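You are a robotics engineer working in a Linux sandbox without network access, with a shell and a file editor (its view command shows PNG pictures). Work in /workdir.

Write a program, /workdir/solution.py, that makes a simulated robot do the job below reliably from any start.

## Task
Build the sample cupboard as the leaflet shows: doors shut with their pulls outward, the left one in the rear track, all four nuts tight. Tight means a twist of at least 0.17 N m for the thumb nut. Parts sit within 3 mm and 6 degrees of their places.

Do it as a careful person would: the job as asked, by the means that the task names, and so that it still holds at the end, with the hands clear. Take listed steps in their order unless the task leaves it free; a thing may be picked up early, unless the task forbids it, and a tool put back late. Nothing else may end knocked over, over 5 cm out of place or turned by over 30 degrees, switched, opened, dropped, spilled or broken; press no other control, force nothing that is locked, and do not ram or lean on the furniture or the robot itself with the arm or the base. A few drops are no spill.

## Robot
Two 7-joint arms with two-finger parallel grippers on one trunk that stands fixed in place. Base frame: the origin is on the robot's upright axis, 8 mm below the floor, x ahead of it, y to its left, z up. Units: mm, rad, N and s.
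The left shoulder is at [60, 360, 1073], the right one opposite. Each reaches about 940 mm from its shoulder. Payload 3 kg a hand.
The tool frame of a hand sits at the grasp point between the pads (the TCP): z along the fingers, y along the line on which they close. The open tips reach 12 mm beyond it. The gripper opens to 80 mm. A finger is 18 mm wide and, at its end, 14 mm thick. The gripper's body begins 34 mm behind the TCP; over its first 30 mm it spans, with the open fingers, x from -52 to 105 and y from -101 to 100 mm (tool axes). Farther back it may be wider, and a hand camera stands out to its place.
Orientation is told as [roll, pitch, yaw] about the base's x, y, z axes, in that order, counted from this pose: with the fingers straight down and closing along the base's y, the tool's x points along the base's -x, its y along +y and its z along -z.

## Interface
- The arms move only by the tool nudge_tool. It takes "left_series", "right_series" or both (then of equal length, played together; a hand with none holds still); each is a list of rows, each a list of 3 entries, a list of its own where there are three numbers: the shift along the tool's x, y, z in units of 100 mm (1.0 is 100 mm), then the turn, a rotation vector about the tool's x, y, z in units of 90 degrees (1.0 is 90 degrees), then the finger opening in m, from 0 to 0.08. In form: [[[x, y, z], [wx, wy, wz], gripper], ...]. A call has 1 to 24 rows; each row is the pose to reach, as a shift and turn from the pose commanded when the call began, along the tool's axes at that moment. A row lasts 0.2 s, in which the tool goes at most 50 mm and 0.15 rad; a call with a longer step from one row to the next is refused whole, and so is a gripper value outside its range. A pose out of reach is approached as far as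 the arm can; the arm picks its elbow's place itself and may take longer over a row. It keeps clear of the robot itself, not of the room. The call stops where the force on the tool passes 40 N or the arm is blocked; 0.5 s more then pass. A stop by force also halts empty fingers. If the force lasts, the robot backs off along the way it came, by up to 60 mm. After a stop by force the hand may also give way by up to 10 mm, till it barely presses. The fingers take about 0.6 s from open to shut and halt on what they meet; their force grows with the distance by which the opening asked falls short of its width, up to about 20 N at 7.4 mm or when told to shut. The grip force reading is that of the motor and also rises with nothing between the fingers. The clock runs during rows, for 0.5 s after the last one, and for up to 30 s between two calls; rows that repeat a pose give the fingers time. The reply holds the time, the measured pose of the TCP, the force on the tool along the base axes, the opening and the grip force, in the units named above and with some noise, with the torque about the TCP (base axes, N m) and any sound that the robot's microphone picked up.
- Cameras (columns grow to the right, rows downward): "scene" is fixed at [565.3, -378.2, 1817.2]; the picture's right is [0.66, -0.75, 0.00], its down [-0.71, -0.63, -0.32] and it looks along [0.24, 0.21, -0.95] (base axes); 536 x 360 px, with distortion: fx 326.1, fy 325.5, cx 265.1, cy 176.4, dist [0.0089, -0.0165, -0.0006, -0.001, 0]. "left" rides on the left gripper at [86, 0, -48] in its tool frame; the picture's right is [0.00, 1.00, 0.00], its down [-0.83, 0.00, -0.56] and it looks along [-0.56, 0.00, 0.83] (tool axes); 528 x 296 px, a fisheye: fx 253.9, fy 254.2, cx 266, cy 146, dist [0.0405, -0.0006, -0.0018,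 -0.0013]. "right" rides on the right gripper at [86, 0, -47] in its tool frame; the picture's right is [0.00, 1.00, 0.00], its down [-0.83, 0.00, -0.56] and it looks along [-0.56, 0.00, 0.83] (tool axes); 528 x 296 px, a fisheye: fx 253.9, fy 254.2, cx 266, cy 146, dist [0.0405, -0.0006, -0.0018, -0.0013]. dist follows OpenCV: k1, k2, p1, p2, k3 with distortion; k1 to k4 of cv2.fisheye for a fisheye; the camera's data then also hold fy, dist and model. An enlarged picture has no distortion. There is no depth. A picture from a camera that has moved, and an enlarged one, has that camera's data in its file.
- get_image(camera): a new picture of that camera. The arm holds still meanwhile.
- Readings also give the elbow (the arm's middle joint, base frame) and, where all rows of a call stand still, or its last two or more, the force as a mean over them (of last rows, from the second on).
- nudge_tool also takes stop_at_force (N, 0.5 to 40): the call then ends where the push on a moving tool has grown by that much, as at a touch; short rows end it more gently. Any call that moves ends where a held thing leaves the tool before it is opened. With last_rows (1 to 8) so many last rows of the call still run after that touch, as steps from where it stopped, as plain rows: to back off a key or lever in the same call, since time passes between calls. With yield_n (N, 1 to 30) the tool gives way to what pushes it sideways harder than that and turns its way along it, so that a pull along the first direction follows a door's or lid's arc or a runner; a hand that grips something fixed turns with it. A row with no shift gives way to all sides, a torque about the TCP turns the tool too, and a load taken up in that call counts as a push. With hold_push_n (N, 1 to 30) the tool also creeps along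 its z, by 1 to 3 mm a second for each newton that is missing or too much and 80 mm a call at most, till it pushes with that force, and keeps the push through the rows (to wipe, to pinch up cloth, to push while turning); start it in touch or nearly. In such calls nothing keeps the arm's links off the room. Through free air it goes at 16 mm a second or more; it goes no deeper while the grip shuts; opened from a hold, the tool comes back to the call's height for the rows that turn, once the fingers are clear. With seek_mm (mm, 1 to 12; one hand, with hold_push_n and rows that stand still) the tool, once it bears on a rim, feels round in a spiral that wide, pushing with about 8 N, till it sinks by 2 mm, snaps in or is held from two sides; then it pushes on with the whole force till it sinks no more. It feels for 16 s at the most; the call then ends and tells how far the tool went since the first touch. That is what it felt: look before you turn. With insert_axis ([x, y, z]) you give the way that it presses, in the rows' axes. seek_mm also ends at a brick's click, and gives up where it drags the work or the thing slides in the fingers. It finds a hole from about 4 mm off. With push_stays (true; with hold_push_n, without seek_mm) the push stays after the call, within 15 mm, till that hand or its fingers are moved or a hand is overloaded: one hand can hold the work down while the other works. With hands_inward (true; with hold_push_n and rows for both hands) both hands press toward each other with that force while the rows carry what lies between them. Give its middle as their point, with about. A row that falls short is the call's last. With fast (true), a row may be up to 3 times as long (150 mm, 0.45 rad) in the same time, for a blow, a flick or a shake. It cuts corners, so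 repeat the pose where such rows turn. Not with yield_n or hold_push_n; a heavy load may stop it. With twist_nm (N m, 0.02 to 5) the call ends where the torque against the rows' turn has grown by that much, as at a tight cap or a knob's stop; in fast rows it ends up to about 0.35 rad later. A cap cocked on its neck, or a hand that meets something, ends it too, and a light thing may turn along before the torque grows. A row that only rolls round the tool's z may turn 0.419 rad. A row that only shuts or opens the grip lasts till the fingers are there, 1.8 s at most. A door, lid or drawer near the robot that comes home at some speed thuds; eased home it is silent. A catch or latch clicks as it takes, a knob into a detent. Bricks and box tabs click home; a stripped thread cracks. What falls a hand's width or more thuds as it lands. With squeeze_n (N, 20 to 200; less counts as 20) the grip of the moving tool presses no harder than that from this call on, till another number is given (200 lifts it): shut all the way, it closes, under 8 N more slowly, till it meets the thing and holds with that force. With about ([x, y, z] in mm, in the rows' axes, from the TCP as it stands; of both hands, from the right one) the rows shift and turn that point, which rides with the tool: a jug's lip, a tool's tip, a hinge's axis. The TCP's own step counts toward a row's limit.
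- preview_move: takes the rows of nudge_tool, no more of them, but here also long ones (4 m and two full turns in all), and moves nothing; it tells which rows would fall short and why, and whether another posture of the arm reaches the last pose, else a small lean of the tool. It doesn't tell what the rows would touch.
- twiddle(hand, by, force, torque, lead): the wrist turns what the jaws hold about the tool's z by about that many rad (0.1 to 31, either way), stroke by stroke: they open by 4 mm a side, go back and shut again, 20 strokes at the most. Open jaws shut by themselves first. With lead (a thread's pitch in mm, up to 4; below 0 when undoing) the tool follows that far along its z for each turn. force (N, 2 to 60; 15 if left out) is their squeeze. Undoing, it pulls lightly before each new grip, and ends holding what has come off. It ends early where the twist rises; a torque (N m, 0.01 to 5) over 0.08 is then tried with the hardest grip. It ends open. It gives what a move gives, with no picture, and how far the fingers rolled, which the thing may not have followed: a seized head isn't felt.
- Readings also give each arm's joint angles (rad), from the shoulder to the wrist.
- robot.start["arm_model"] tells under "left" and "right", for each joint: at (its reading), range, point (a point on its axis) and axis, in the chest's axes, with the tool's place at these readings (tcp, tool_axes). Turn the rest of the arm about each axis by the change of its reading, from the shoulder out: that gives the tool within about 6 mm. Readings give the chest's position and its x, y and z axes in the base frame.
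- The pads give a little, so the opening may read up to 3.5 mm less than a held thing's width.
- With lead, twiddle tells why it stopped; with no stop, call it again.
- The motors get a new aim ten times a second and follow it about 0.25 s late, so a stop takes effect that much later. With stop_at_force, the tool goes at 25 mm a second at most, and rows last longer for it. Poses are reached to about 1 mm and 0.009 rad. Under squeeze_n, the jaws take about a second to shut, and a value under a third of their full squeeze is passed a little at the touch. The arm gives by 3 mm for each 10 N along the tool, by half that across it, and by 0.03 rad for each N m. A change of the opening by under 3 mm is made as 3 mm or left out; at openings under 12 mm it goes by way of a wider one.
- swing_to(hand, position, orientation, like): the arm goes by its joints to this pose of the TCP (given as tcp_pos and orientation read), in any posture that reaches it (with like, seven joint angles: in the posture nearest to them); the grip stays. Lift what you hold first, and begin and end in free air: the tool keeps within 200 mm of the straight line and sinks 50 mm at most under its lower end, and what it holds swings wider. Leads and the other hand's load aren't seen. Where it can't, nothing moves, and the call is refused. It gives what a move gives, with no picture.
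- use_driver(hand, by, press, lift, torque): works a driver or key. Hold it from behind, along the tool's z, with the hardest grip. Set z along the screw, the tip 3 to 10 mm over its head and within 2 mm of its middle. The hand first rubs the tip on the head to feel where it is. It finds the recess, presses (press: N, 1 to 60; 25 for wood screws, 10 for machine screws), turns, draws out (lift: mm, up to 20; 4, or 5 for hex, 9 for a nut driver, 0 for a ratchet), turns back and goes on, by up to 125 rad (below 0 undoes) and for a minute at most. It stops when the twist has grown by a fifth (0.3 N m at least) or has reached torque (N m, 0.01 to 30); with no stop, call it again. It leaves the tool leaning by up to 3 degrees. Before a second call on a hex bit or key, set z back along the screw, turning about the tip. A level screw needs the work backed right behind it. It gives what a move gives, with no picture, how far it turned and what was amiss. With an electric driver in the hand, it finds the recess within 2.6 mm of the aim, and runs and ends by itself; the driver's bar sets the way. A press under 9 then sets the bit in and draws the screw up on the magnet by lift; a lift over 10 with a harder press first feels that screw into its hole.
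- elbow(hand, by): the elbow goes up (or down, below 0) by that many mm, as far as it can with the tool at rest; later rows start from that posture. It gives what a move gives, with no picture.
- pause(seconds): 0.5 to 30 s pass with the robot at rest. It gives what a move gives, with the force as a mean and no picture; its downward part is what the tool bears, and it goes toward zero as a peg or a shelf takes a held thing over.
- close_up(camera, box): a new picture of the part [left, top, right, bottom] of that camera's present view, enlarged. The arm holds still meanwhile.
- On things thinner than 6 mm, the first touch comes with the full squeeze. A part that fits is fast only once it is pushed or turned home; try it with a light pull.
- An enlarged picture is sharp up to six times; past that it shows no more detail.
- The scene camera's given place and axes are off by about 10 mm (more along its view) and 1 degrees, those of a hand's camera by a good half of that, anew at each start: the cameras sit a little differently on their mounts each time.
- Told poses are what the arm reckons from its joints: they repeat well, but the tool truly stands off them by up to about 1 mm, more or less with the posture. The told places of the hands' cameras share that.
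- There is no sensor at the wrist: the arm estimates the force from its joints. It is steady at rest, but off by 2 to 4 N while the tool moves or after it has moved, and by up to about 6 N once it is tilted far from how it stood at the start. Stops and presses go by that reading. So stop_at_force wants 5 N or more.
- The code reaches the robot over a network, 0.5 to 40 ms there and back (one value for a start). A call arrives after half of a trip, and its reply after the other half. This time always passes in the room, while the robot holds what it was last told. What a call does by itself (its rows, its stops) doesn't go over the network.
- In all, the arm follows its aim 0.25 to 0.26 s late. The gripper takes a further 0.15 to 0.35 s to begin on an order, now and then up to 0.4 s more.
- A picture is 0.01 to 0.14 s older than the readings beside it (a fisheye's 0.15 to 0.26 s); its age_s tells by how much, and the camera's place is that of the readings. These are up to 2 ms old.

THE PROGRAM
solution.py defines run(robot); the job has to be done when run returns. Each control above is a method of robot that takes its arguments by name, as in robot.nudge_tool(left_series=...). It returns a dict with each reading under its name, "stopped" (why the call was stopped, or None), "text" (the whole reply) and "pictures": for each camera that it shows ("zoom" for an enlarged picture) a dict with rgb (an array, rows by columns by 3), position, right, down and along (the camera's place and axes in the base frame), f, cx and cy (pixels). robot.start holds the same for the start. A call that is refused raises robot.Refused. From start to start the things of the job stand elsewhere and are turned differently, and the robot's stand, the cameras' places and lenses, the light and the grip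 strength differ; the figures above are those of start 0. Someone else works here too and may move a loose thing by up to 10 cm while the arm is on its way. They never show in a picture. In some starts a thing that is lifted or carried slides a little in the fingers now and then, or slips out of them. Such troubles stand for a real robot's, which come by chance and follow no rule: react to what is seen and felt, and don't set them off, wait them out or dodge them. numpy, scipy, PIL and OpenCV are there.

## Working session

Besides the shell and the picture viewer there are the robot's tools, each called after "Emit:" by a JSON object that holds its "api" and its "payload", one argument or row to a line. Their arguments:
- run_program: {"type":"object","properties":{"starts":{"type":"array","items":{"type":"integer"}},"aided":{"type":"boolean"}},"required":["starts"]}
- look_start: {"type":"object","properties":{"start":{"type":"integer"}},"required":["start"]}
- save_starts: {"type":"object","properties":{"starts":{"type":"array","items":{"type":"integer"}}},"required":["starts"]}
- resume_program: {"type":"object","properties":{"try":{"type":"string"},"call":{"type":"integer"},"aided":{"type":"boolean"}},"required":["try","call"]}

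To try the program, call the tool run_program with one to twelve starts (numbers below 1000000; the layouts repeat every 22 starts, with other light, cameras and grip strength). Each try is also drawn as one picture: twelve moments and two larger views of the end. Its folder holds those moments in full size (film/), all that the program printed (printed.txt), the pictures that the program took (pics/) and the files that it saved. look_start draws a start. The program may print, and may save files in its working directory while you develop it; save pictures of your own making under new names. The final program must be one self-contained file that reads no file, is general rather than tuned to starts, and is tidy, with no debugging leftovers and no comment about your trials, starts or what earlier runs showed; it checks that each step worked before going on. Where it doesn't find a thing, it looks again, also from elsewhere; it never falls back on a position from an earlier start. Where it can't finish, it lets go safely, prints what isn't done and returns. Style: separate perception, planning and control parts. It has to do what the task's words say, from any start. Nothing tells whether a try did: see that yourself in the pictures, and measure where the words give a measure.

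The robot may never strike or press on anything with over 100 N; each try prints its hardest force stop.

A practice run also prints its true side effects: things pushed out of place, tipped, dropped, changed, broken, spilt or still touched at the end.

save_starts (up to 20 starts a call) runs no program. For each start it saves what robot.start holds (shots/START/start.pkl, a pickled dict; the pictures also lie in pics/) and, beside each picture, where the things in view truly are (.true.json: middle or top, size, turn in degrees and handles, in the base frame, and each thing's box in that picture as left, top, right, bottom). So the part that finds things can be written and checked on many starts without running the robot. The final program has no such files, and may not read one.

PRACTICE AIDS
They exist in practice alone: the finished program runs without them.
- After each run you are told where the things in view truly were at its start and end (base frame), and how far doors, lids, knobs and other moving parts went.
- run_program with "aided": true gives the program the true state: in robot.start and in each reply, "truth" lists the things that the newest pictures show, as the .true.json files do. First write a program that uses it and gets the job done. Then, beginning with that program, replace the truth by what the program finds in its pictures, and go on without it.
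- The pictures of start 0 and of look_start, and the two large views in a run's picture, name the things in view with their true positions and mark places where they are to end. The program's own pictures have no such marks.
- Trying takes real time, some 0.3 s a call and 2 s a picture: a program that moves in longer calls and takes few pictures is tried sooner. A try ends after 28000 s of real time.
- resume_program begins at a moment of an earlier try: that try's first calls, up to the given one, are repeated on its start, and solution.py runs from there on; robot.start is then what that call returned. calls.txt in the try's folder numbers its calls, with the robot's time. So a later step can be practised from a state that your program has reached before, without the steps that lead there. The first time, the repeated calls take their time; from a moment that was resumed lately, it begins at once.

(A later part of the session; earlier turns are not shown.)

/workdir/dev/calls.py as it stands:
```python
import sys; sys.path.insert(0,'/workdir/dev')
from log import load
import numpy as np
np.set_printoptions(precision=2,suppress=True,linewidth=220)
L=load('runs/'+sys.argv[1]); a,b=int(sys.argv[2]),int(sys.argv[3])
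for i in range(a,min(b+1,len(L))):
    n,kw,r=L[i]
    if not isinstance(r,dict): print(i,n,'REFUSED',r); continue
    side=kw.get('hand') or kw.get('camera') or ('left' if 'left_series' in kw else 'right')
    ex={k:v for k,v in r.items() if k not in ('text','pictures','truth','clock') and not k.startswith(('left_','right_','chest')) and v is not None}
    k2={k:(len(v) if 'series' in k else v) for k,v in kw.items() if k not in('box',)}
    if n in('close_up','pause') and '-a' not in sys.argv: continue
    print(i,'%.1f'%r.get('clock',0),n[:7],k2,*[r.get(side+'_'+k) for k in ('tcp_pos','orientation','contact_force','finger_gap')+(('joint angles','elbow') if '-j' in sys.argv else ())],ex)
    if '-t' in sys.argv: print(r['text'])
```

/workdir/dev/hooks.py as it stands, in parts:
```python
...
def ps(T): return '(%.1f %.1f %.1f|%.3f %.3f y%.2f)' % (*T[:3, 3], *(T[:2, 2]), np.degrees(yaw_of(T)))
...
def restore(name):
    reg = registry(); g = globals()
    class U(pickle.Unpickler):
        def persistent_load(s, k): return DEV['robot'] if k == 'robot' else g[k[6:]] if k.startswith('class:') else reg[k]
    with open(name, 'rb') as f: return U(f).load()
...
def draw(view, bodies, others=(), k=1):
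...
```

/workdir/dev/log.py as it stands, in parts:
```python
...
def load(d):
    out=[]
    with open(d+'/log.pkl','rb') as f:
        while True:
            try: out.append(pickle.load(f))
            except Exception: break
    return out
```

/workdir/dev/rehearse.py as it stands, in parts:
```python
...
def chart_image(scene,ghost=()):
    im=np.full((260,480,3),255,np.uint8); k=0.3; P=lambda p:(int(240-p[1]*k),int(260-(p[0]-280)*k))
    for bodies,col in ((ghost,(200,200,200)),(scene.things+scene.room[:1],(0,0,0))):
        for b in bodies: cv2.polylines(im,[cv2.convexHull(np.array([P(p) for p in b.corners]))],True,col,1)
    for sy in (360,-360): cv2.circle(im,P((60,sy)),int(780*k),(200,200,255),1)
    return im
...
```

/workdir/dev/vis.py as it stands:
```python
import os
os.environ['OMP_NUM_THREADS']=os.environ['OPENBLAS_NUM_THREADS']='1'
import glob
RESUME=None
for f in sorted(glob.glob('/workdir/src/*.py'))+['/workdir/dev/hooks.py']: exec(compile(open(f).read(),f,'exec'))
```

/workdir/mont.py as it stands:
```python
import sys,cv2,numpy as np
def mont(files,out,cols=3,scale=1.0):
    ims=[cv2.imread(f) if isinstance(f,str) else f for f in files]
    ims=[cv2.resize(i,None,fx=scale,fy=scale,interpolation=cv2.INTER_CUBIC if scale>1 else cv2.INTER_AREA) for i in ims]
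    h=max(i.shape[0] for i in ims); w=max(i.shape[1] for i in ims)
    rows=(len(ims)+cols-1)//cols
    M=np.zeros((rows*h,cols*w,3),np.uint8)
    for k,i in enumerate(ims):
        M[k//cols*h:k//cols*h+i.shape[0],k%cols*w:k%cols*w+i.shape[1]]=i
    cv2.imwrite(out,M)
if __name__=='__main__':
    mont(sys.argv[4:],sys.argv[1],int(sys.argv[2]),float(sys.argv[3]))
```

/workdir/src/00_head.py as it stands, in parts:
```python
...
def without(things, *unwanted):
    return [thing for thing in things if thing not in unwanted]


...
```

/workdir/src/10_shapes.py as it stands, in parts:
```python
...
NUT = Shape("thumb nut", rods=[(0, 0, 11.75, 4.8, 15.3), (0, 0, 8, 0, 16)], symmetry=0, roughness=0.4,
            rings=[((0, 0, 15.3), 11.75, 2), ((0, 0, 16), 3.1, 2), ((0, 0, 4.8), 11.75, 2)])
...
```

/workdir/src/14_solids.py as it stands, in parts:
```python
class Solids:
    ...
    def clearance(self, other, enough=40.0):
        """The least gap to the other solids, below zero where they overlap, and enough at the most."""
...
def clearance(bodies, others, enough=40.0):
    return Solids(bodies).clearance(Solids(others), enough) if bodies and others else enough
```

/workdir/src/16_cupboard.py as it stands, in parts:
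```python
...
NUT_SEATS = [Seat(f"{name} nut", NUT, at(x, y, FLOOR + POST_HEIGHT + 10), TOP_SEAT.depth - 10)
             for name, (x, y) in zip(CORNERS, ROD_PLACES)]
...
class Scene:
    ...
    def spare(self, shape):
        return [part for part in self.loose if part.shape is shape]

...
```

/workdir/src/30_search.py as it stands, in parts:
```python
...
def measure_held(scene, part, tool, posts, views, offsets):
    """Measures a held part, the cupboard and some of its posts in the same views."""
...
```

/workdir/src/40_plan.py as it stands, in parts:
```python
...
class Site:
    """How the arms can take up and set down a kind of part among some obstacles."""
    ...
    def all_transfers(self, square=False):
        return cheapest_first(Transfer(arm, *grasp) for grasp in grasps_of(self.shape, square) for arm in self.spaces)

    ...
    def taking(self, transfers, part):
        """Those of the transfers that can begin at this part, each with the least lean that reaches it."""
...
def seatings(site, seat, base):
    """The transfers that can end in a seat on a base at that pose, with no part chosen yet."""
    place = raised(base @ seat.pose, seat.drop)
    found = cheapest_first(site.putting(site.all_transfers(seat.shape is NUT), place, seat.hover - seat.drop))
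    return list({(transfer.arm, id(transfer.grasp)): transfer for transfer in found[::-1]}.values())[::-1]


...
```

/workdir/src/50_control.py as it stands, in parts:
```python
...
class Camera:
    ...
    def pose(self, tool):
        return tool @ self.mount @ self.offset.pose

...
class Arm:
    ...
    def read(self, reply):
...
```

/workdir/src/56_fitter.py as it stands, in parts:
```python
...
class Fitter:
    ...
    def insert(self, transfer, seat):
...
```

View /workdir/runs/015_start122/film.png

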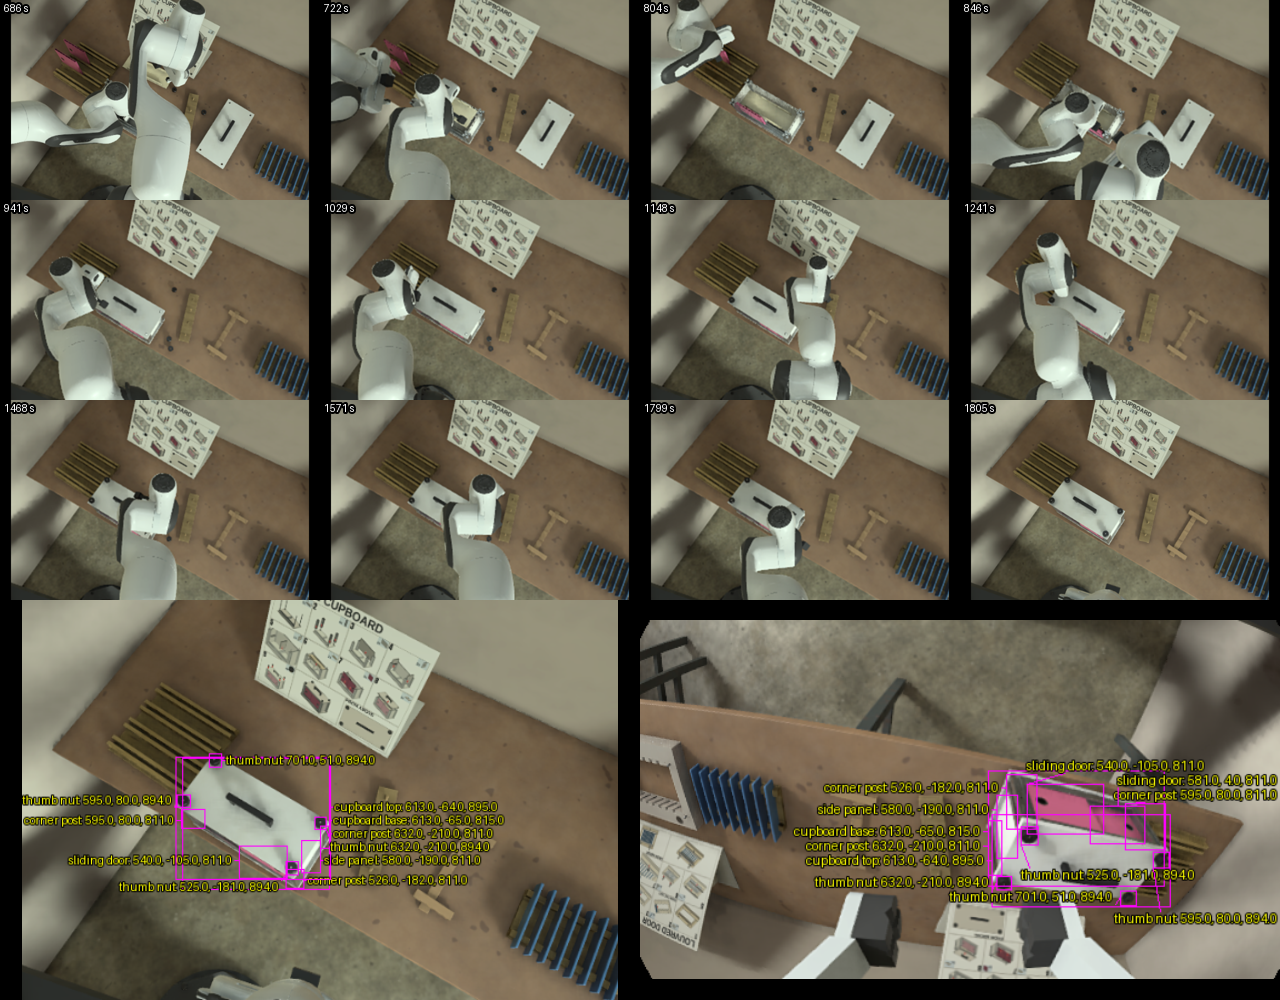

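```bash
cd /workdir && python3 dev/calls.py 015_start122 156 161 | sed -E 's/\{"right joints.*?\],?//' | cut -c1-330; python3 dev/calls.py 015_start122 230 235 | cut -c1-170;  python3 dev/calls.py 015_start122 160 160 -t | tail -6 | cut -c1-500; python3 - <<'E'
import sys; sys.path.insert(0,'dev')
from log import load
L=load('runs/015_start122')
T=[r['truth'] for n,k,r in L if isinstance(r,dict) and r.get('truth')]
for t in T[-1]: print({k:v for k,v in t.items() if k not in('box',)})
E
```

```text
156 962.4 nudge_t {'right_series': 8, 'stop_at_force': 6.0} [594.4, 76.2, 910.9] [-0.01, 0.016, 1.32] [-1.0, -0.7, 2.2] 24.2 }
157 966.0 nudge_t {'left_series': 15} [314.0, 279.5, 1183.7] [0.005, 0.005, -0.004] [-0.3, -1.0, 1.0] 80.0 {"left joints allow a turn about the tool's z of": [5.236, -2.967]}
158 1028.9 twiddle {'hand': 'right', 'by': 31, 'lead': 1.0, 'torque': 0.3} [594.9, 79.5, 909.6] [-0.011, -0.007, -1.487] [0.0, -1.4, -0.2] 38.2 {'fingers rolled': 18.5, 'strokes': 7}
159 1090.3 twiddle {'hand': 'right', 'by': 31, 'lead': 1.0, 'torque': 0.3} [596.7, 79.3, 907.0] [-0.016, 0.002, -1.494] [1.3, -1.0, 1.8] 38.2 {'fingers rolled': 15.708, 'strokes': 6}
160 1136.6 twiddle {'hand': 'right', 'by': 31, 'lead': 1.0, 'torque': 0.3} [597.0, 79.6, 906.7] [0.0, 0.01, 0.899] [-0.2, -1.3, 0.6] 37.8 {'stopped': 'the twist at the wrist rose to the torque asked for', 'fingers rolled': 6.353, 'strokes': 5}
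161 1137.8 nudge_t {'right_series': 3} [597.0, 79.6, 906.7] [0.0, 0.01, 0.899] [-0.2, -1.2, 0.6] 37.8 }
230 1399.8 nudge_t {'right_series': 8, 'stop_at_force': 6.0} [633.8, -209.7, 914.7] [0.018, -0.037, 1.316] [0.1, 0.0, 2.0] 23.6 {'stopped': "stopped in row 8 (right hand)
231 1402.3 nudge_t {'left_series': 10} [313.8, 279.0, 1183.8] [0.01, 0.005, -0.009] [1.5, 0.6, 1.0] 80.0 {"left joints allow a turn about the tool's z of": [5.236, -2.967
232 1467.6 twiddle {'hand': 'right', 'by': 31, 'lead': 1.0, 'torque': 0.3} [633.6, -210.6, 913.2] [-0.012, 0.039, -1.665] [1.0, -0.4, 0.4] 37.6 {'fingers rolled': 18.675,
233 1528.0 twiddle {'hand': 'right', 'by': 31, 'lead': 1.0, 'torque': 0.3} [633.3, -210.0, 911.9] [0.002, 0.044, -1.674] [-0.4, -0.4, -1.1] 35.6 {'fingers rolled': 15.708
234 1571.4 twiddle {'hand': 'right', 'by': 31, 'lead': 1.0, 'torque': 0.3} [633.1, -209.9, 911.5] [0.028, -0.038, 1.004] [1.0, -2.2, -1.4] 35.8 {'stopped': 'the twist at 
235 1572.5 nudge_t {'right_series': 3} [633.1, -209.9, 911.5] [0.028, -0.038, 1.004] [1.0, -2.2, -1.4] 38.8 {"right joints allow a turn about the tool's z of": [2.967, -3
right_elbow: [273.0, -222.0, 1278.0]
chest position: [-0.1, 0.1, 1073.0]
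chest axes: [[1.0, 0.0, 0.0], [0.0, 1.0, 0.0], [0.0, 0.0, 1.0]]
fingers rolled: 6.353
strokes: 5
stopped: the twist at the wrist rose to the torque asked for
{'name': 'cupboard base', 'centre': [613.0, -65.0, 815.0], 'size': [300.0, 140.0, 169.0], 'yaw': -105.0, 'tilt': 0, 'foot_top_z': [730.0, 900.0]}
{'name': 'corner post', 'centre': [632.0, -210.0, 811.0], 'size': [26.0, 26.0, 130.0], 'yaw': -106.0, 'tilt': 0, 'foot_top_z': [746.0, 876.0]}
{'name': 'corner post', 'centre': [526.0, -182.0, 811.0], 'size': [26.0, 26.0, 130.0], 'yaw': -105.0, 'tilt': 0, 'foot_top_z': [746.0, 876.0]}
{'name': 'corner post', 'centre': [701.0, 51.0, 811.0], 'size': [26.0, 26.0, 130.0], 'yaw': -105.0, 'tilt': 0, 'foot_top_z': [746.0, 876.0]}
{'name': 'corner post', 'centre': [595.0, 80.0, 811.0], 'size': [26.0, 26.0, 130.0], 'yaw': -105.0, 'tilt': 0, 'foot_top_z': [746.0, 876.0]}
{'name': 'back panel', 'centre': [667.0, -80.0, 811.0], 'size': [252.0, 8.0, 129.0], 'yaw': -105.0, 'tilt': 0, 'foot_top_z': [746.0, 876.0]}
{'name': 'side panel', 'centre': [580.0, -190.0, 811.0], 'size': [92.0, 20.0, 129.0], 'yaw': 165.0, 'tilt': 0, 'foot_top_z': [746.0, 876.0]}
{'name': 'sliding door', 'centre': [581.0, 4.0, 811.0], 'size': [128.0, 8.0, 126.0], 'yaw': -105.0, 'tilt': 0, 'foot_top_z': [748.0, 874.0]}
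{'name': 'side panel', 'centre': [646.0, 59.0, 811.0], 'size': [92.0, 20.0, 129.0], 'yaw': -15.0, 'tilt': 0, 'foot_top_z': [746.0, 876.0]}
{'name': 'sliding door', 'centre': [540.0, -105.0, 811.0], 'size': [128.0, 8.0, 126.0], 'yaw': 75.0, 'tilt': 0, 'foot_top_z': [748.0, 874.0]}
{'name': 'divider panel', 'centre': [614.0, -65.0, 780.0], 'size': [78.0, 8.0, 68.0], 'yaw': 165.0, 'tilt': 0, 'foot_top_z': [746.0, 815.0]}
{'name': 'lipped shelf', 'centre': [613.0, -65.0, 827.0], 'size': [258.0, 80.0, 24.0], 'yaw': -105.0, 'tilt': 0, 'foot_top_z': [815.0, 839.0]}
{'name': 'cupboard top', 'centre': [613.0, -64.0, 895.0], 'size': [300.0, 140.0, 54.0], 'yaw': -105.0, 'tilt': 0, 'foot_top_z': [868.0, 922.0]}
{'name': 'thumb nut', 'centre': [701.0, 51.0, 894.0], 'size': [25.0, 25.0, 16.0], 'yaw': -56.0, 'tilt': 0, 'foot_top_z': [886.0, 902.0]}
{'name': 'thumb nut', 'centre': [525.0, -181.0, 894.0], 'size': [25.0, 25.0, 16.0], 'yaw': -130.0, 'tilt': 0, 'foot_top_z': [886.0, 902.0]}
{'name': 'thumb nut', 'centre': [595.0, 80.0, 894.0], 'size': [25.0, 25.0, 16.0], 'yaw': 165.0, 'tilt': 0, 'foot_top_z': [886.0, 902.0]}
```

```bash
cd /workdir && cat > dev/q6.py <<'E'
exec(open('/workdir/dev/vis.py').read())
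ims=[]
for n in (584,587):
    D=restore('runs/015_start122/facing_%04d.pkl'%n); ims.append(draw(D['views'][0],[]))
D=restore('runs/015_start122/sight_0607.pkl')
measure_held(D['scene'],D['part'],D['tool'],[],D['views'],D['offsets'])
for v in D['views'][1::2]: ims.append(draw(v,[D['part'],D['scene'].base],D['scene'].things))
cv2.imwrite('/tmp/b.png',np.vstack([np.hstack(ims[:2]),np.hstack(ims[2:])]))
E
python3 dev/q6.py
```

```text
(no output)
```

View /tmp/b.png

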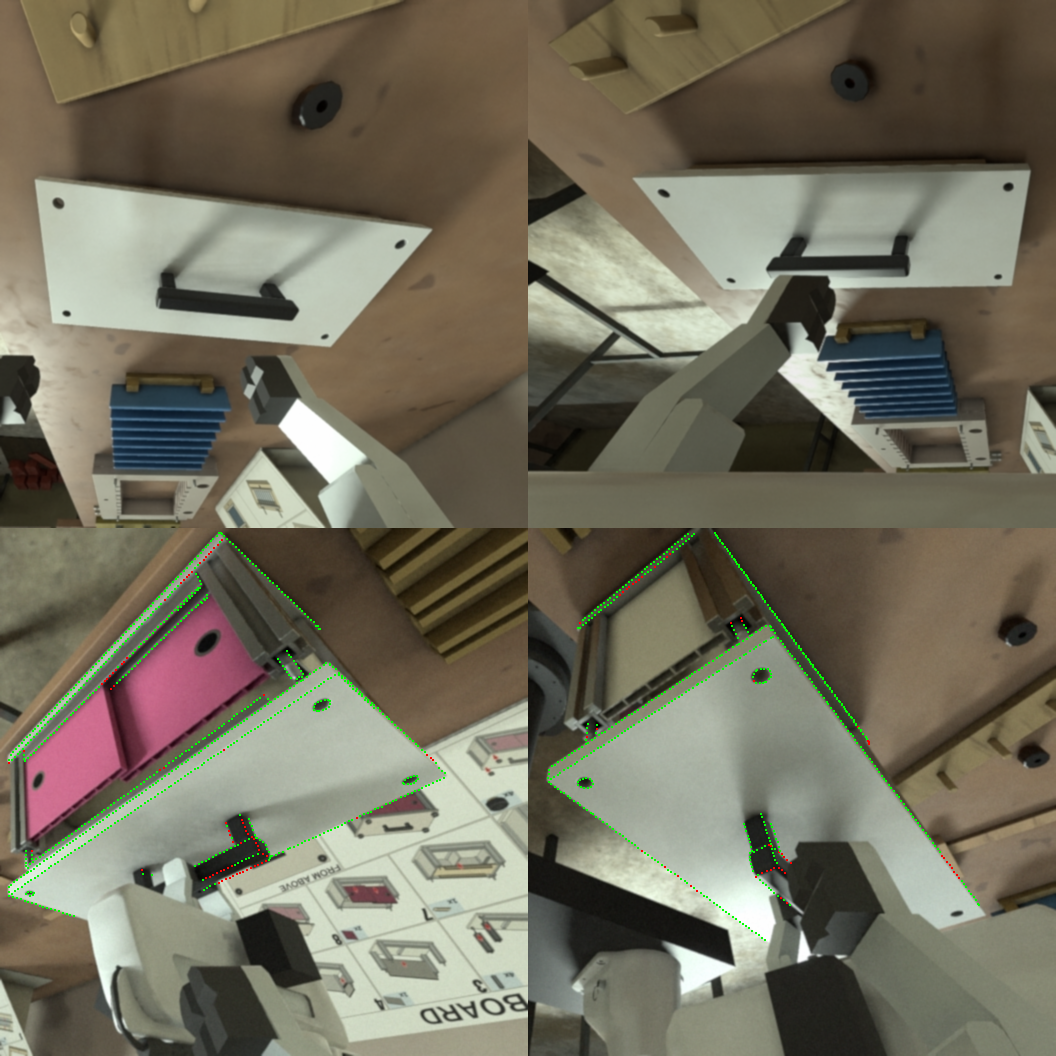

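```bash
cd /workdir && cat > dev/q7.py <<'E'
__name__='x'
exec(open('/workdir/dev/rehearse.py').read().replace("exec(open('/workdir/dev/vis.py').read())","__name__='__main__'; exec(open('/workdir/dev/vis.py').read()); __name__='x'"))
ims=[]
for S in sys.argv[1:]:
    job=restore(f'/tmp/F{S}.pkl')['job']; scene=job.scene; arms=job.arms
    seats=without(NUT_SEATS,*scene.fitted); print(S,ps(scene.base.pose)); ims.append(chart_image(scene))
    site=Site(arms,NUT,scene.obstacles)
    for seat in seats: print('  ',seat.name,ps(scene.base.pose@seat.pose),{a.side:min([round(t.cost,1) for t in seatings(site,seat,scene.base.pose) if t.arm is a],default=None) for a in arms})
    for nut in scene.spare(NUT):
        s=Site(arms,NUT,without(scene.obstacles,nut))
        print('  ',ps(nut.pose),'room %.0f'%clearance([nut],[scene.base],200),[{a.side:min([round(t.cost,1) for t in s.taking(s.all_transfers(sq),nut) if t.arm is a],default=None) for a in arms} for sq in (True,False)])
cv2.imwrite('/tmp/b.png',np.vstack([np.hstack(ims[:3]),np.hstack(ims[3:])]))
E
python3 dev/q7.py 110 112 114 119 120 126 | sed 's/np.float64//g'
```

```text
110 (628.2 -57.3 748.1|0.000 0.000 y86.11)
   rear right nut (582.4 81.1 903.1|0.000 0.000 y86.11) {'left': (0.0), 'right': (0.1)}
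   (621.8 190.7 748.1|0.000 0.000 y41.11) room 83 [{'left': None, 'right': None}, {'left': None, 'right': None}]
112 (597.8 1.4 746.4|0.000 0.000 y-89.99)
   front left nut (542.7 136.4 901.4|0.000 0.000 y-89.99) {'left': (0.0), 'right': (0.3)}
   (629.6 247.6 746.4|0.000 0.000 y90.01) room 85 [{'left': None, 'right': None}, {'left': None, 'right': None}]
114 (494.8 -45.4 745.4|0.000 0.000 y-99.00)
   rear right nut (528.0 -187.4 900.4|0.000 0.000 y-99.00) {'left': (0.6), 'right': (0.0)}
   (487.0 155.0 745.4|0.000 0.000 y82.00) room 35 [{'left': None, 'right': None}, {'left': (2.1), 'right': None}]
119 (645.4 -43.7 731.1|0.000 0.000 y-95.29)
   rear right nut (687.7 -183.1 886.1|0.000 0.000 y-95.29) {'left': None, 'right': (0.0)}
   (642.4 205.4 731.1|0.000 0.000 y84.71) room 86 [{'left': None, 'right': None}, {'left': None, 'right': None}]
120 (575.3 118.5 747.4|0.000 0.000 y-72.41)
   front right nut (563.6 -26.8 902.4|0.000 0.000 y-72.41) {'left': (0.0), 'right': (0.0)}
   (658.2 320.3 837.4|0.000 -0.000 y-117.41) room 74 [{'left': (0.0), 'right': None}, {'left': (0.0), 'right': None}]
126 (574.7 -149.3 733.3|0.000 0.000 y-103.58)
   front left nut (552.9 -5.2 888.3|0.000 0.000 y-103.58) {'left': (0.0), 'right': (0.0)}
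   (597.1 78.7 733.3|0.000 0.000 y121.42) room 63 [{'left': None, 'right': None}, {'left': None, 'right': (1.8)}]
```

```bash
cd /workdir && wc -l src/* dev/hooks.py && cat src/00_head.py src/10_shapes.py src/12_robot.py
```

```text
   113 src/00_head.py
   214 src/10_shapes.py
    39 src/12_robot.py
    41 src/14_solids.py
   124 src/16_cupboard.py
   326 src/20_vision.py
   227 src/30_search.py
   440 src/40_plan.py
   181 src/50_control.py
    55 src/52_mover.py
   156 src/54_survey.py
   161 src/56_fitter.py
    91 src/60_job.py
    90 dev/hooks.py
  2258 total
"""Builds the sample cupboard with two arms.

The file has five parts: geometry, the kit's shapes, perception, planning and
control; the job at its end ties them together. Units are mm, rad, N and s.
A pose is a 4 x 4 matrix; unless said otherwise it is given in the base frame.
"""
import itertools
from dataclasses import dataclass, replace
from functools import cache, cached_property

import cv2
import numpy as np
from scipy.spatial import cKDTree
from scipy.spatial.transform import Rotation

# ======================================================================
# Geometry
# ======================================================================

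UP = np.array([0.0, 0.0, 1.0])
SIDES = ("left", "right")
FINGERS_DOWN = np.diag([-1.0, 1.0, -1.0, 1.0])


def pose(shift=(0, 0, 0), turn=(0, 0, 0)):
    """The pose with this position and rotation vector."""
    out = np.eye(4)
    out[:3, :3] = cv2.Rodrigues(np.array(turn, float))[0]
    out[:3, 3] = shift
    return out


def at(x=0.0, y=0.0, z=0.0, yaw=0.0):
    return pose((x, y, z), (0, 0, yaw))


def raised(frame, height):
    return at(z=height) @ frame


def inverse(frame):
    out = np.eye(4)
    out[:3, :3] = frame[:3, :3].T
    out[:3, 3] = -frame[:3, :3].T @ frame[:3, 3]
    return out


def apply(frame, points):
    return np.asarray(points, float) @ frame[:3, :3].T + frame[:3, 3]


def turn_of(frame):
    return Rotation.from_matrix(frame[:3, :3]).as_rotvec()


def yaw_of(frame):
    return np.arctan2(frame[1, 0], frame[0, 0])


def tilt_of(frame):
    return np.arccos(np.clip(frame[2, 2], -1, 1))


def upright(frame):
    return at(*frame[:3, 3], yaw=yaw_of(frame))


def wrap(angle, period=2 * np.pi):
    return (angle + period / 2) % period - period / 2


def unit(vectors):
    return vectors / (np.linalg.norm(vectors, axis=-1, keepdims=True) + 1e-12)


def step_between(start, end):
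    """Shift and turn from one pose to another, along the first one's axes."""
    relative = inverse(start) @ end
    return np.r_[relative[:3, 3], turn_of(relative)]


def stepped(frame, step):
    return frame @ pose(step[:3], step[3:])


def distance(start, end):
    """How far two poses are apart: (mm, rad)."""
    step = step_between(start, end)
    return np.linalg.norm(step[:3]), np.linalg.norm(step[3:])


def between(start, end, length, angle):
    """Poses on the straight way to end, no farther apart than length and angle."""
    step = step_between(start, end)
    count = int(max(1, np.ceil(np.linalg.norm(step[:3]) / length),
                    np.ceil(np.linalg.norm(step[3:]) / angle)))
    return [stepped(start, step * k / count) for k in range(1, count + 1)]


def without(things, *unwanted):
    return [thing for thing in things if thing not in unwanted]


def placed(frame, position):
    """The same orientation at another position."""
    return at(*(position - frame[:3, 3])) @ frame


def spun(frame, yaw):
    """The pose turned on the spot about the upright."""
    return placed(at(yaw=yaw) @ frame, frame[:3, 3])


# ======================================================================
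# The kit's shapes
# ======================================================================


def span(value):
    """A (low, high) pair, or a width that is centred on zero."""
    return (-value / 2, value / 2) if np.isscalar(value) else tuple(sorted(value))


def block(x, y, z):
    return np.array([span(x), span(y), span(z)], float).T


def around(middle, width):
    return middle - width / 2, middle + width / 2


class Shape:
    """Blocks and upright cylinders, with the edges that a camera sees of them.

    The origin is the middle of the foot. rods are (x, y, radius, low, high),
    rings are (centre, radius, axis) and lines are pairs of points on a face.
    The true edges stray from these by about roughness.
    """

    def __init__(self, name, blocks=(), rods=(), rings=(), lines=(), symmetry=2, roughness=0.12):
        self.name, self.symmetry, self.roughness = name, symmetry, roughness
        self.blocks = np.array(blocks, float).reshape(-1, 2, 3)
        self.rods = np.array(rods, float).reshape(-1, 5)
        self.solids = np.array(list(self.blocks) + [
            block(around(x, 2 * r), around(y, 2 * r), (low, high)) for x, y, r, low, high in rods])
        self.low, self.high = self.solids[:, 0].min(0), self.solids[:, 1].max(0)
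        self.middle = (self.low + self.high) / 2
        self.height = self.high[2]
        self.corners = np.array(list(itertools.product(*zip(self.low, self.high))))
        self.rounding = np.r_[np.zeros(len(self.blocks)), np.ptp(self.solids[len(self.blocks):], axis=1).min(1) / 2]
        self.rings, self.lines = rings, lines

    @cached_property
    def pieces(self):
        pieces = [edge for low, high in self.blocks for edge in self._block_edges(low, high)]
        pieces += [self._line(*ends) for ends in self.lines]
        pieces += [arc for ring in self.rings for arc in self._ring(*ring)]
        return [piece for piece in pieces if len(piece[0])]

    @cached_property
    def edges(self):
        return self._joined(self.pieces)

    @staticmethod
    def _joined(pieces):
        numbers = [np.full(len(points), k) for k, (points, _) in enumerate(pieces)]
        return (np.concatenate([p for p, _ in pieces]), np.concatenate([t for _, t in pieces]),
                np.concatenate(numbers))

    @staticmethod
    def _line(start, end):
        start, end = np.array(start, float), np.array(end, float)
        length, tangent = np.linalg.norm(end - start), unit(end - start)
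        along = np.linspace(1, length - 1, int(length - 0.9) if length > 3.5 else 0)
        return start + along[:, None] * tangent, np.tile(tangent, (len(along), 1))

    @staticmethod
    def _ring(centre, radius, axis):
        first, second = np.eye(3)[(axis + 1) % 3], np.eye(3)[(axis + 2) % 3]
        angles = np.linspace(0, 2 * np.pi, 4 * int(2 * radius + 0.1), endpoint=False)
        for arc in np.split(angles[:, None], 4):
            yield (np.array(centre) + radius * (np.cos(arc) * first + np.sin(arc) * second),
                   np.cos(arc) * second - np.sin(arc) * first)

    def _block_edges(self, low, high):
        """The stretches of a block's edges that stick out of the whole shape."""
        for axis in range(3):
            others = [k for k in range(3) if k != axis]
            for corner in itertools.product(*[(low[k], high[k]) for k in others]):
                start, end = low.copy(), high.copy()
                start[others] = end[others] = corner
                points, tangents = self._line(start, end)
                filled = np.zeros(len(points), int)
                for signs in itertools.product((-0.2, 0.2), repeat=2):
                    probe = points[:, None].copy()
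                    probe[:, 0, others] += signs
                    filled += ((probe > self.blocks[:, 0]) & (probe < self.blocks[:, 1])).all(2).any(1)
                yield points[filled == 1], tangents[filled == 1]

    def edges_from(self, eye):
        """Points, tangents and edge numbers, with the cylinders' outlines as seen from eye."""
        if not len(self.rods):
            return self.edges
        pieces = list(self.pieces)
        for x, y, radius, low, high in self.rods:
            towards = np.arctan2(eye[1] - y, eye[0] - x)
            half = np.arccos(min(1.0, radius / (np.hypot(eye[0] - x, eye[1] - y) + 1e-9)))
            for angle in (towards - half, towards + half):
                u, v = x + radius * np.cos(angle), y + radius * np.sin(angle)
                pieces.append(self._line((u, v, low), (u, v, high)))
        return self._joined(pieces)

    def hides(self, points, eye, margin):
        """Which points the shape, grown by margin, hides from eye."""
        ray = eye - points
        ray[np.abs(ray) < 1e-9] = 1e-9

        def crossing(low, high, origin, way):
            a, b = (low - margin - origin) / way, (high + margin - origin) / way
            return np.maximum(np.minimum(a, b).max(-1), 0), np.minimum(np.maximum(a, b).min(-1), 1)

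        hidden = np.zeros(len(points), bool)
        near = np.flatnonzero(np.less(*crossing(self.low, self.high, points, ray)))
        if not len(near):
            return hidden
        points, ray = points[near], ray[near]
        hit = np.less(*crossing(self.blocks[:, 0], self.blocks[:, 1], points[:, None], ray[:, None])).any(1)
        for x, y, radius, low, high in self.rods:
            enter, leave = crossing(low, high, points[:, 2:], ray[:, 2:])
            offset, square = points[:, :2] - (x, y), (ray[:, :2] ** 2).sum(1)
            closest = np.clip(-(offset * ray[:, :2]).sum(1) / square, enter, leave)
            gap = np.linalg.norm(offset + closest[:, None] * ray[:, :2], axis=1)
            hit |= (enter < leave) & (gap < radius + margin)
        hidden[near] = hit
        return hidden


@dataclass(eq=False)
class Body:
    """A shape at a pose."""
    shape: Shape
    pose: np.ndarray

    @property
    def middle(self):
        return apply(self.pose, self.shape.middle)

    @property
    def corners(self):
        return apply(self.pose, self.shape.corners)

    def carries(self, part):
        """Whether the part stands on this body."""
        foot = apply(inverse(self.pose), part.pose[:3, 3]) - 4 * UP
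        return bool(((foot > self.shape.low) & (foot < self.shape.high)).all()) and tilt_of(part.pose) < 0.2


def fluted_panel(name, width, height, flutes, blocks=(), rings=(), symmetry=2):
    """A twin-wall panel; the mouths of its flutes show in its upper and lower edge."""
    pitch = (width - 1.25) / flutes
    lines = []
    for k, z in itertools.product(range(flutes), (0, height)):
        left, right = around((k - (flutes - 1) / 2) * pitch, pitch - 1.25)
        mouth = [(left, -2.75, z), (right, -2.75, z), (right, 2.75, z), (left, 2.75, z)]
        lines += list(zip(mouth, mouth[1:] + mouth[:1]))
    return Shape(name, [block(width, 8, (0, height)), *blocks], rings=rings, lines=lines, symmetry=symmetry)


FLOOR = 15.0            # the base plate's upper face above the table
ROD_TIP = 169.0
ROD_PLACES = [(x, y) for y in (55.0, -55.0) for x in (-135.0, 135.0)]
POST_HEIGHT = 130.0
SIGNS = (-1, 1)

# The cupboard's front is towards -y; its left side, seen from there, towards -x.
BASE = Shape(
    "base",
    [block(299.7, 139.7, (3.7, FLOOR))]
    + [block(around(x, 9.7), around(y, 9.7), (FLOOR, FLOOR + 14)) for x, y in ROD_PLACES]
    + [block(241.8, around(y, 1.95), (FLOOR, FLOOR + 20)) for y in (-66.6, -55, -43.4)]
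    + [block(around(6 * s, 1.95), (-43, 40.5), (FLOOR, FLOOR + 15)) for s in SIGNS]
    + [block(13.95, (40.5, 42.4), (FLOOR, FLOOR + 15))],
    rods=[(x, y, 2.95, FLOOR + 14, ROD_TIP - 1.5) for x, y in ROD_PLACES],
    rings=[((x, y, ROD_TIP - 0.3), 2.0, 2) for x, y in ROD_PLACES], symmetry=1)
POST = Shape(
    "corner post",
    [block((4.7 * a, 12.8 * a), (4.7 * b, 12.8 * b), (0, POST_HEIGHT)) for a in SIGNS for b in SIGNS]
    + [block((5.5 * s, 8 * s), 16, (0, POST_HEIGHT)) for s in SIGNS]
    + [block(16, (5.5 * s, 8 * s), (0, POST_HEIGHT)) for s in SIGNS], symmetry=4)
BACK = fluted_panel("back panel", 252.4, 129.4, 15)
SIDE = fluted_panel("side panel", 92.4, 129.4, 5, [block(59.8, (-16, -4), (61.3, 68.3))], symmetry=1)
DIVIDER = fluted_panel("divider", 78, 68, 5)
DOOR = fluted_panel("door", 128, 126, 8, symmetry=1,
                    rings=[((-42, 4.1 * s, 63), r, 1) for s in SIGNS for r in (8.4, 11.5)])
PANELS = (BACK, SIDE, DIVIDER, DOOR)
SHELF = Shape("shelf", [block(258, 80, (0, 8))] + [block(199.6, (34.2 * s, 38.9 * s), (8, 24)) for s in SIGNS])
TOP = Shape(
    "top",
    [block(299.7, 139.7, (0, 10)), block(110, 13.2, (32.8, 45.8))]
    + [block(around(46 * s, 11.4), 11.4, (10, 32.8)) for s in SIGNS]
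    + [block(236, around(y, 2), (-8, 0)) for y in (-68.4, -41.6)],
    rings=[((x, y, 10), 4.05, 2) for x, y in ROD_PLACES], symmetry=1)
NUT = Shape("thumb nut", rods=[(0, 0, 11.75, 4.8, 15.3), (0, 0, 8, 0, 16)], symmetry=0, roughness=0.4,
            rings=[((0, 0, 15.3), 11.75, 2), ((0, 0, 16), 3.1, 2), ((0, 0, 4.8), 11.75, 2)])
RACK_SLOTS = (-93, -31, 31, 93)
RACK = Shape("rack", [block(250, 216, (0, 8))]
             + [block(250, around(y + 9.8 * s, 9.8), (8, 30)) for y in RACK_SLOTS for s in SIGNS])
STAND = Shape("stand", [block(240, 47.6, (0, 12))])
LEAFLET = Shape("leaflet", [block(424, (0, 2), (0, 303))])

# The edges that tell a part's front from its back.
TELLTALES = {
    BASE: Shape("tracks", BASE.blocks[5:8]),
    SIDE: Shape("ledge", SIDE.blocks[1:]),
    DOOR: Shape("pull", [block(1, 1, (62, 63))], rings=DOOR.rings),
    TOP: Shape("rail", TOP.blocks[4:5]),
}
HALF_TURN = at(yaw=np.pi)

# How the kit comes: each group's first member carries the others.
RACKED = [Body(RACK, at()), Body(DIVIDER, at(30, RACK_SLOTS[0], 9)), Body(BACK, at(0, RACK_SLOTS[3], 9))] + [
    Body(shape, at(x, y, 9)) for shape, x in ((SIDE, 80), (DOOR, -62)) for y in RACK_SLOTS[1:3]]
STANDING = [Body(STAND, at())] + [Body(POST, at(x, 0, 12)) for x in (-90, -30, 30, 90)]
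LEANING_LEAFLET = Body(LEAFLET, pose((0, 0, 2), (-np.pi / 6, 0, 0)))
KIT = [RACKED, STANDING, [Body(SHELF, at())], [Body(TOP, at(z=14))]]


# ======================================================================
# The robot's shapes
# ======================================================================

FINGER_TIP = 10.0       # how far the pads reach beyond the TCP
PAD_MIDDLE = 2.5
PAD_REAR = -5.3
WRIST_TO_TCP = 207.0
WRIST_OFFSET = 88.0
ELBOW_OFFSET = 82.5
UPPER_ARM_LENGTH = 316.0
FOREARM_LENGTH = 384.0

PALM = Shape("palm", [block(48, 203, (-66, -33.5)), block(64, 203, (-105, -60)), block((-53, 0), 90, (-100, -44))],
             rods=[(0, 0, 48, -WRIST_TO_TCP - 95, -70)])
CAMERA = Shape("camera", [block((20, 106), 64, (-95, -33.5))], rods=[(45, 45 * s, 24, -150, -100) for s in SIGNS])
# Seen from the wrist, the elbow lies towards -z and the other arm towards +y.
WRIST = Shape("wrist", rods=[(0, 0, 52, -135, 65)])
FOREARM = Shape("forearm", rods=[(0, 90, 42, -270, 40), (0, 45, 52, -330, -130), (0, 0, 62, -FOREARM_LENGTH - 60, -150)])
UPPER_ARM = Shape("upper arm", rods=[(0, 0, 90, 0, UPPER_ARM_LENGTH + 90)])


@cache
def fingers(gap):
    return Shape("fingers", [block(width, (s * (gap / 2 + inner), s * (gap / 2 + outer)), z) for s in SIGNS
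                             for width, inner, outer, z in ((18, 0, 14, (PAD_REAR, FINGER_TIP)),
                                                            (20, 7, 21, (-14, -5)), (22, 7, 27, (-34, -14)))])


@cache
def finger_marks(gap):
    """The edges of the fingertips that the hand's own camera sees clearly."""
    lines = [((9, 1, FINGER_TIP), (9, 13, FINGER_TIP)), ((9, 9.1, PAD_REAR), (9, 9.1, 9)),
             ((9, 14, PAD_REAR), (9, 14, 8)), ((-9, 0, PAD_REAR), (-9, 7, PAD_REAR)),
             ((9, 0, PAD_REAR), (9, 8, PAD_REAR))]
    return Shape("finger marks", [block(1, 1, (-60, -59))],
                 lines=[[(x, s * (gap / 2 + y), z) for x, y, z in line] for s in SIGNS for line in lines])
```

```bash
cd /workdir && cat src/14_solids.py src/16_cupboard.py
```

```text
class Solids:
    """The solids of some bodies as rounded boxes, for measuring clearances."""

    def __init__(self, bodies):
        self.centres = np.concatenate([apply(b.pose, b.shape.solids.mean(1)) for b in bodies])
        self.axes = np.concatenate([np.broadcast_to(b.pose[:3, :3].T, (len(b.shape.solids), 3, 3)) for b in bodies])
        self.radii = np.concatenate([b.shape.rounding for b in bodies])
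        sizes = np.concatenate([b.shape.solids[:, 1] - b.shape.solids[:, 0] for b in bodies])
        self.halves = sizes / 2 - self.radii[:, None]
        self.reach = (np.abs(self.axes) * self.halves[:, :, None]).sum(1) + self.radii[:, None]

    def nearest(self, chosen, points):
        """The point of each chosen box that is nearest to a point."""
        axes, centres, halves = self.axes[chosen], self.centres[chosen], self.halves[chosen]
        local = np.einsum("nij,nj->ni", axes, points - centres).clip(-halves, halves)
        return centres + np.einsum("nij,ni->nj", axes, local)

    def clearance(self, other, enough=40.0):
        """The least gap to the other solids, below zero where they overlap, and enough at the most."""
        apart = np.abs(self.centres[:, None] - other.centres) - self.reach[:, None] - other.reach
        mine, theirs = np.nonzero((apart < enough).all(2))
        if not len(mine):
            return enough
        there = other.centres[theirs]
        for _ in range(3):
            here = self.nearest(mine, there)
            there = other.nearest(theirs, here)
        crossed = np.cross(self.axes[mine][:, :, None], other.axes[theirs][:, None]).reshape(-1, 9, 3)
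        ways = np.concatenate([self.axes[mine], other.axes[theirs], crossed, (there - here)[:, None]], axis=1)
        ways = unit(ways + 1e-6 * UP)
        gaps = np.abs(np.einsum("nkj,nj->nk", ways, other.centres[theirs] - self.centres[mine]))
        for solids, chosen in ((self, mine), (other, theirs)):
            gaps -= (np.abs(ways @ solids.axes[chosen].transpose(0, 2, 1)) * solids.halves[chosen][:, None]).sum(2)
            gaps -= solids.radii[chosen][:, None]
        return min(enough, gaps.max(1).min())


def clearance(bodies, others, enough=40.0):
    return Solids(bodies).clearance(Solids(others), enough) if bodies and others else enough


# ======================================================================
# The cupboard and the workplace
# ======================================================================


class Trouble(Exception):
    """A step didn't work out."""


class Missing(Trouble):
    """A part isn't where it should be."""

    def __init__(self, part, how="isn't where it was"):
        super().__init__(f"the {part.shape.name} {how}")
        self.part = part


@dataclass(eq=False)
class Seat:
    """A part's place on the base.

    depth is how far the part goes down in its close fit, and posts are the seats
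    of the posts whose slots guide it. It goes down slide mm along its x from its
    place, and is let go drop mm over it.
    """
    name: str
    shape: Shape
    pose: np.ndarray
    depth: float
    posts: tuple = ()
    slide: float = 0.0
    drop: float = 0.0

    @property
    def hover(self):
        """The height, a little over the rods, at which the part waits to be measured."""
        return ROD_TIP + 12 - self.pose[2, 3]


CORNERS = ("rear left", "rear right", "front left", "front right")
POST_SEATS = [Seat(f"{name} post", POST, at(x + 0.3 * np.sign(x), y + 0.3 * np.sign(y), FLOOR), 14)
              for name, (x, y) in zip(CORNERS, ROD_PLACES)]
BACK_SEAT = Seat("back panel", BACK, at(0, 55, FLOOR), POST_HEIGHT, tuple(POST_SEATS[:2]))
SIDE_SEATS = [Seat("left side panel", SIDE, at(-135, 0, FLOOR, np.pi / 2), POST_HEIGHT, tuple(POST_SEATS[::2])),
              Seat("right side panel", SIDE, at(135, 0, FLOOR, -np.pi / 2), POST_HEIGHT, tuple(POST_SEATS[1::2]))]
DIVIDER_SEAT = Seat("divider", DIVIDER, at(0, -0.8, FLOOR, np.pi / 2), 15)
SHELF_SEAT = Seat("shelf", SHELF, at(0, 0, FLOOR + 68.3), POST_HEIGHT - 68.3, drop=6)
DOOR_SEATS = [Seat("left door", DOOR, at(-57.8, -49.2, FLOOR + 2), 18, slide=4),
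              Seat("right door", DOOR, at(57.8, -60.8, FLOOR + 2, np.pi), 18, slide=4)]
TOP_SEAT = Seat("top", TOP, at(0, 0, FLOOR + POST_HEIGHT), ROD_TIP - FLOOR - POST_HEIGHT)
NUT_SEATS = [Seat(f"{name} nut", NUT, at(x, y, FLOOR + POST_HEIGHT + 10), TOP_SEAT.depth - 10)
             for name, (x, y) in zip(CORNERS, ROD_PLACES)]
WALL_SEATS = [*POST_SEATS, BACK_SEAT, *SIDE_SEATS]
STEPS = [POST_SEATS, [BACK_SEAT], SIDE_SEATS, [DIVIDER_SEAT], [SHELF_SEAT],
         DOOR_SEATS[:1], DOOR_SEATS[1:], [TOP_SEAT], NUT_SEATS]

TABLE = Shape("table", [block((0, 900), (-2500, 0), (-40, -1))])
WALL = Shape("wall", [block((-900, 900), (0, 100), (-700, 1200))])


class Scene:
    """What is known of the things on the table."""

    def __init__(self, base):
        self.base = base
        self.table = base.pose[2, 3]
        self.room = []          # the table and the wall at its left end
        self.fixtures = []      # things that are no part of the cupboard
        self.loose = []         # parts that are still to go in
        self.fitted = {}        # the part in each seat

    @property
    def cupboard(self):
        return [self.base, *self.fitted.values()]

    @property
    def things(self):
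        return [*self.cupboard, *self.loose, *self.fixtures]

    @property
    def obstacles(self):
        return self.things + self.room

    @property
    def corner(self):
        """The table's front left corner, x pointing to its back."""
        return self.room[0].pose

    def edge_gap(self, body):
        """How far a body keeps from the table's front edge."""
        return apply(inverse(self.corner), body.corners)[:, 0].min()

    def spare(self, shape):
        return [part for part in self.loose if part.shape is shape]

    def group_of(self, body):
        """The bodies that move with this one; the first carries the others."""
        groups = [[carrier, *[part for part in self.loose if carrier.carries(part)]]
                  for carrier in self.fixtures if carrier.shape is not LEAFLET]
        return next((group for group in [self.cupboard, *groups] if body in group), [body])

    def note(self, body, frame):
        """Takes note that a body is at frame; its group has slid along with it."""
        group = self.group_of(body)
        shift = frame @ inverse(body.pose)
        if body is not group[0]:
            shift = at(*frame[:2, 3], yaw=yaw_of(shift)) @ at(*-body.pose[:2, 3])
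        for member in group:
            member.pose = shift @ member.pose
        body.pose = frame

    def place_of(self, seat):
        """The pose in which a part goes down into its seat."""
        place = self.base.pose @ seat.pose
        if not seat.posts:
            return place
        mouths = []
        for post in (self.fitted[post_seat] for post_seat in seat.posts):
            slots = [(10.4 * x, 10.4 * y, POST_HEIGHT) for x, y in ((1, 0), (0, 1), (-1, 0), (0, -1))]
            mouths.append(min(apply(inverse(place) @ post.pose, slots), key=lambda mouth: abs(mouth[0])))
        middle, run = np.mean(mouths, axis=0), mouths[1] - mouths[0]
        return place @ at(*middle[:2], yaw=np.arctan(run[1] / run[0]))
```

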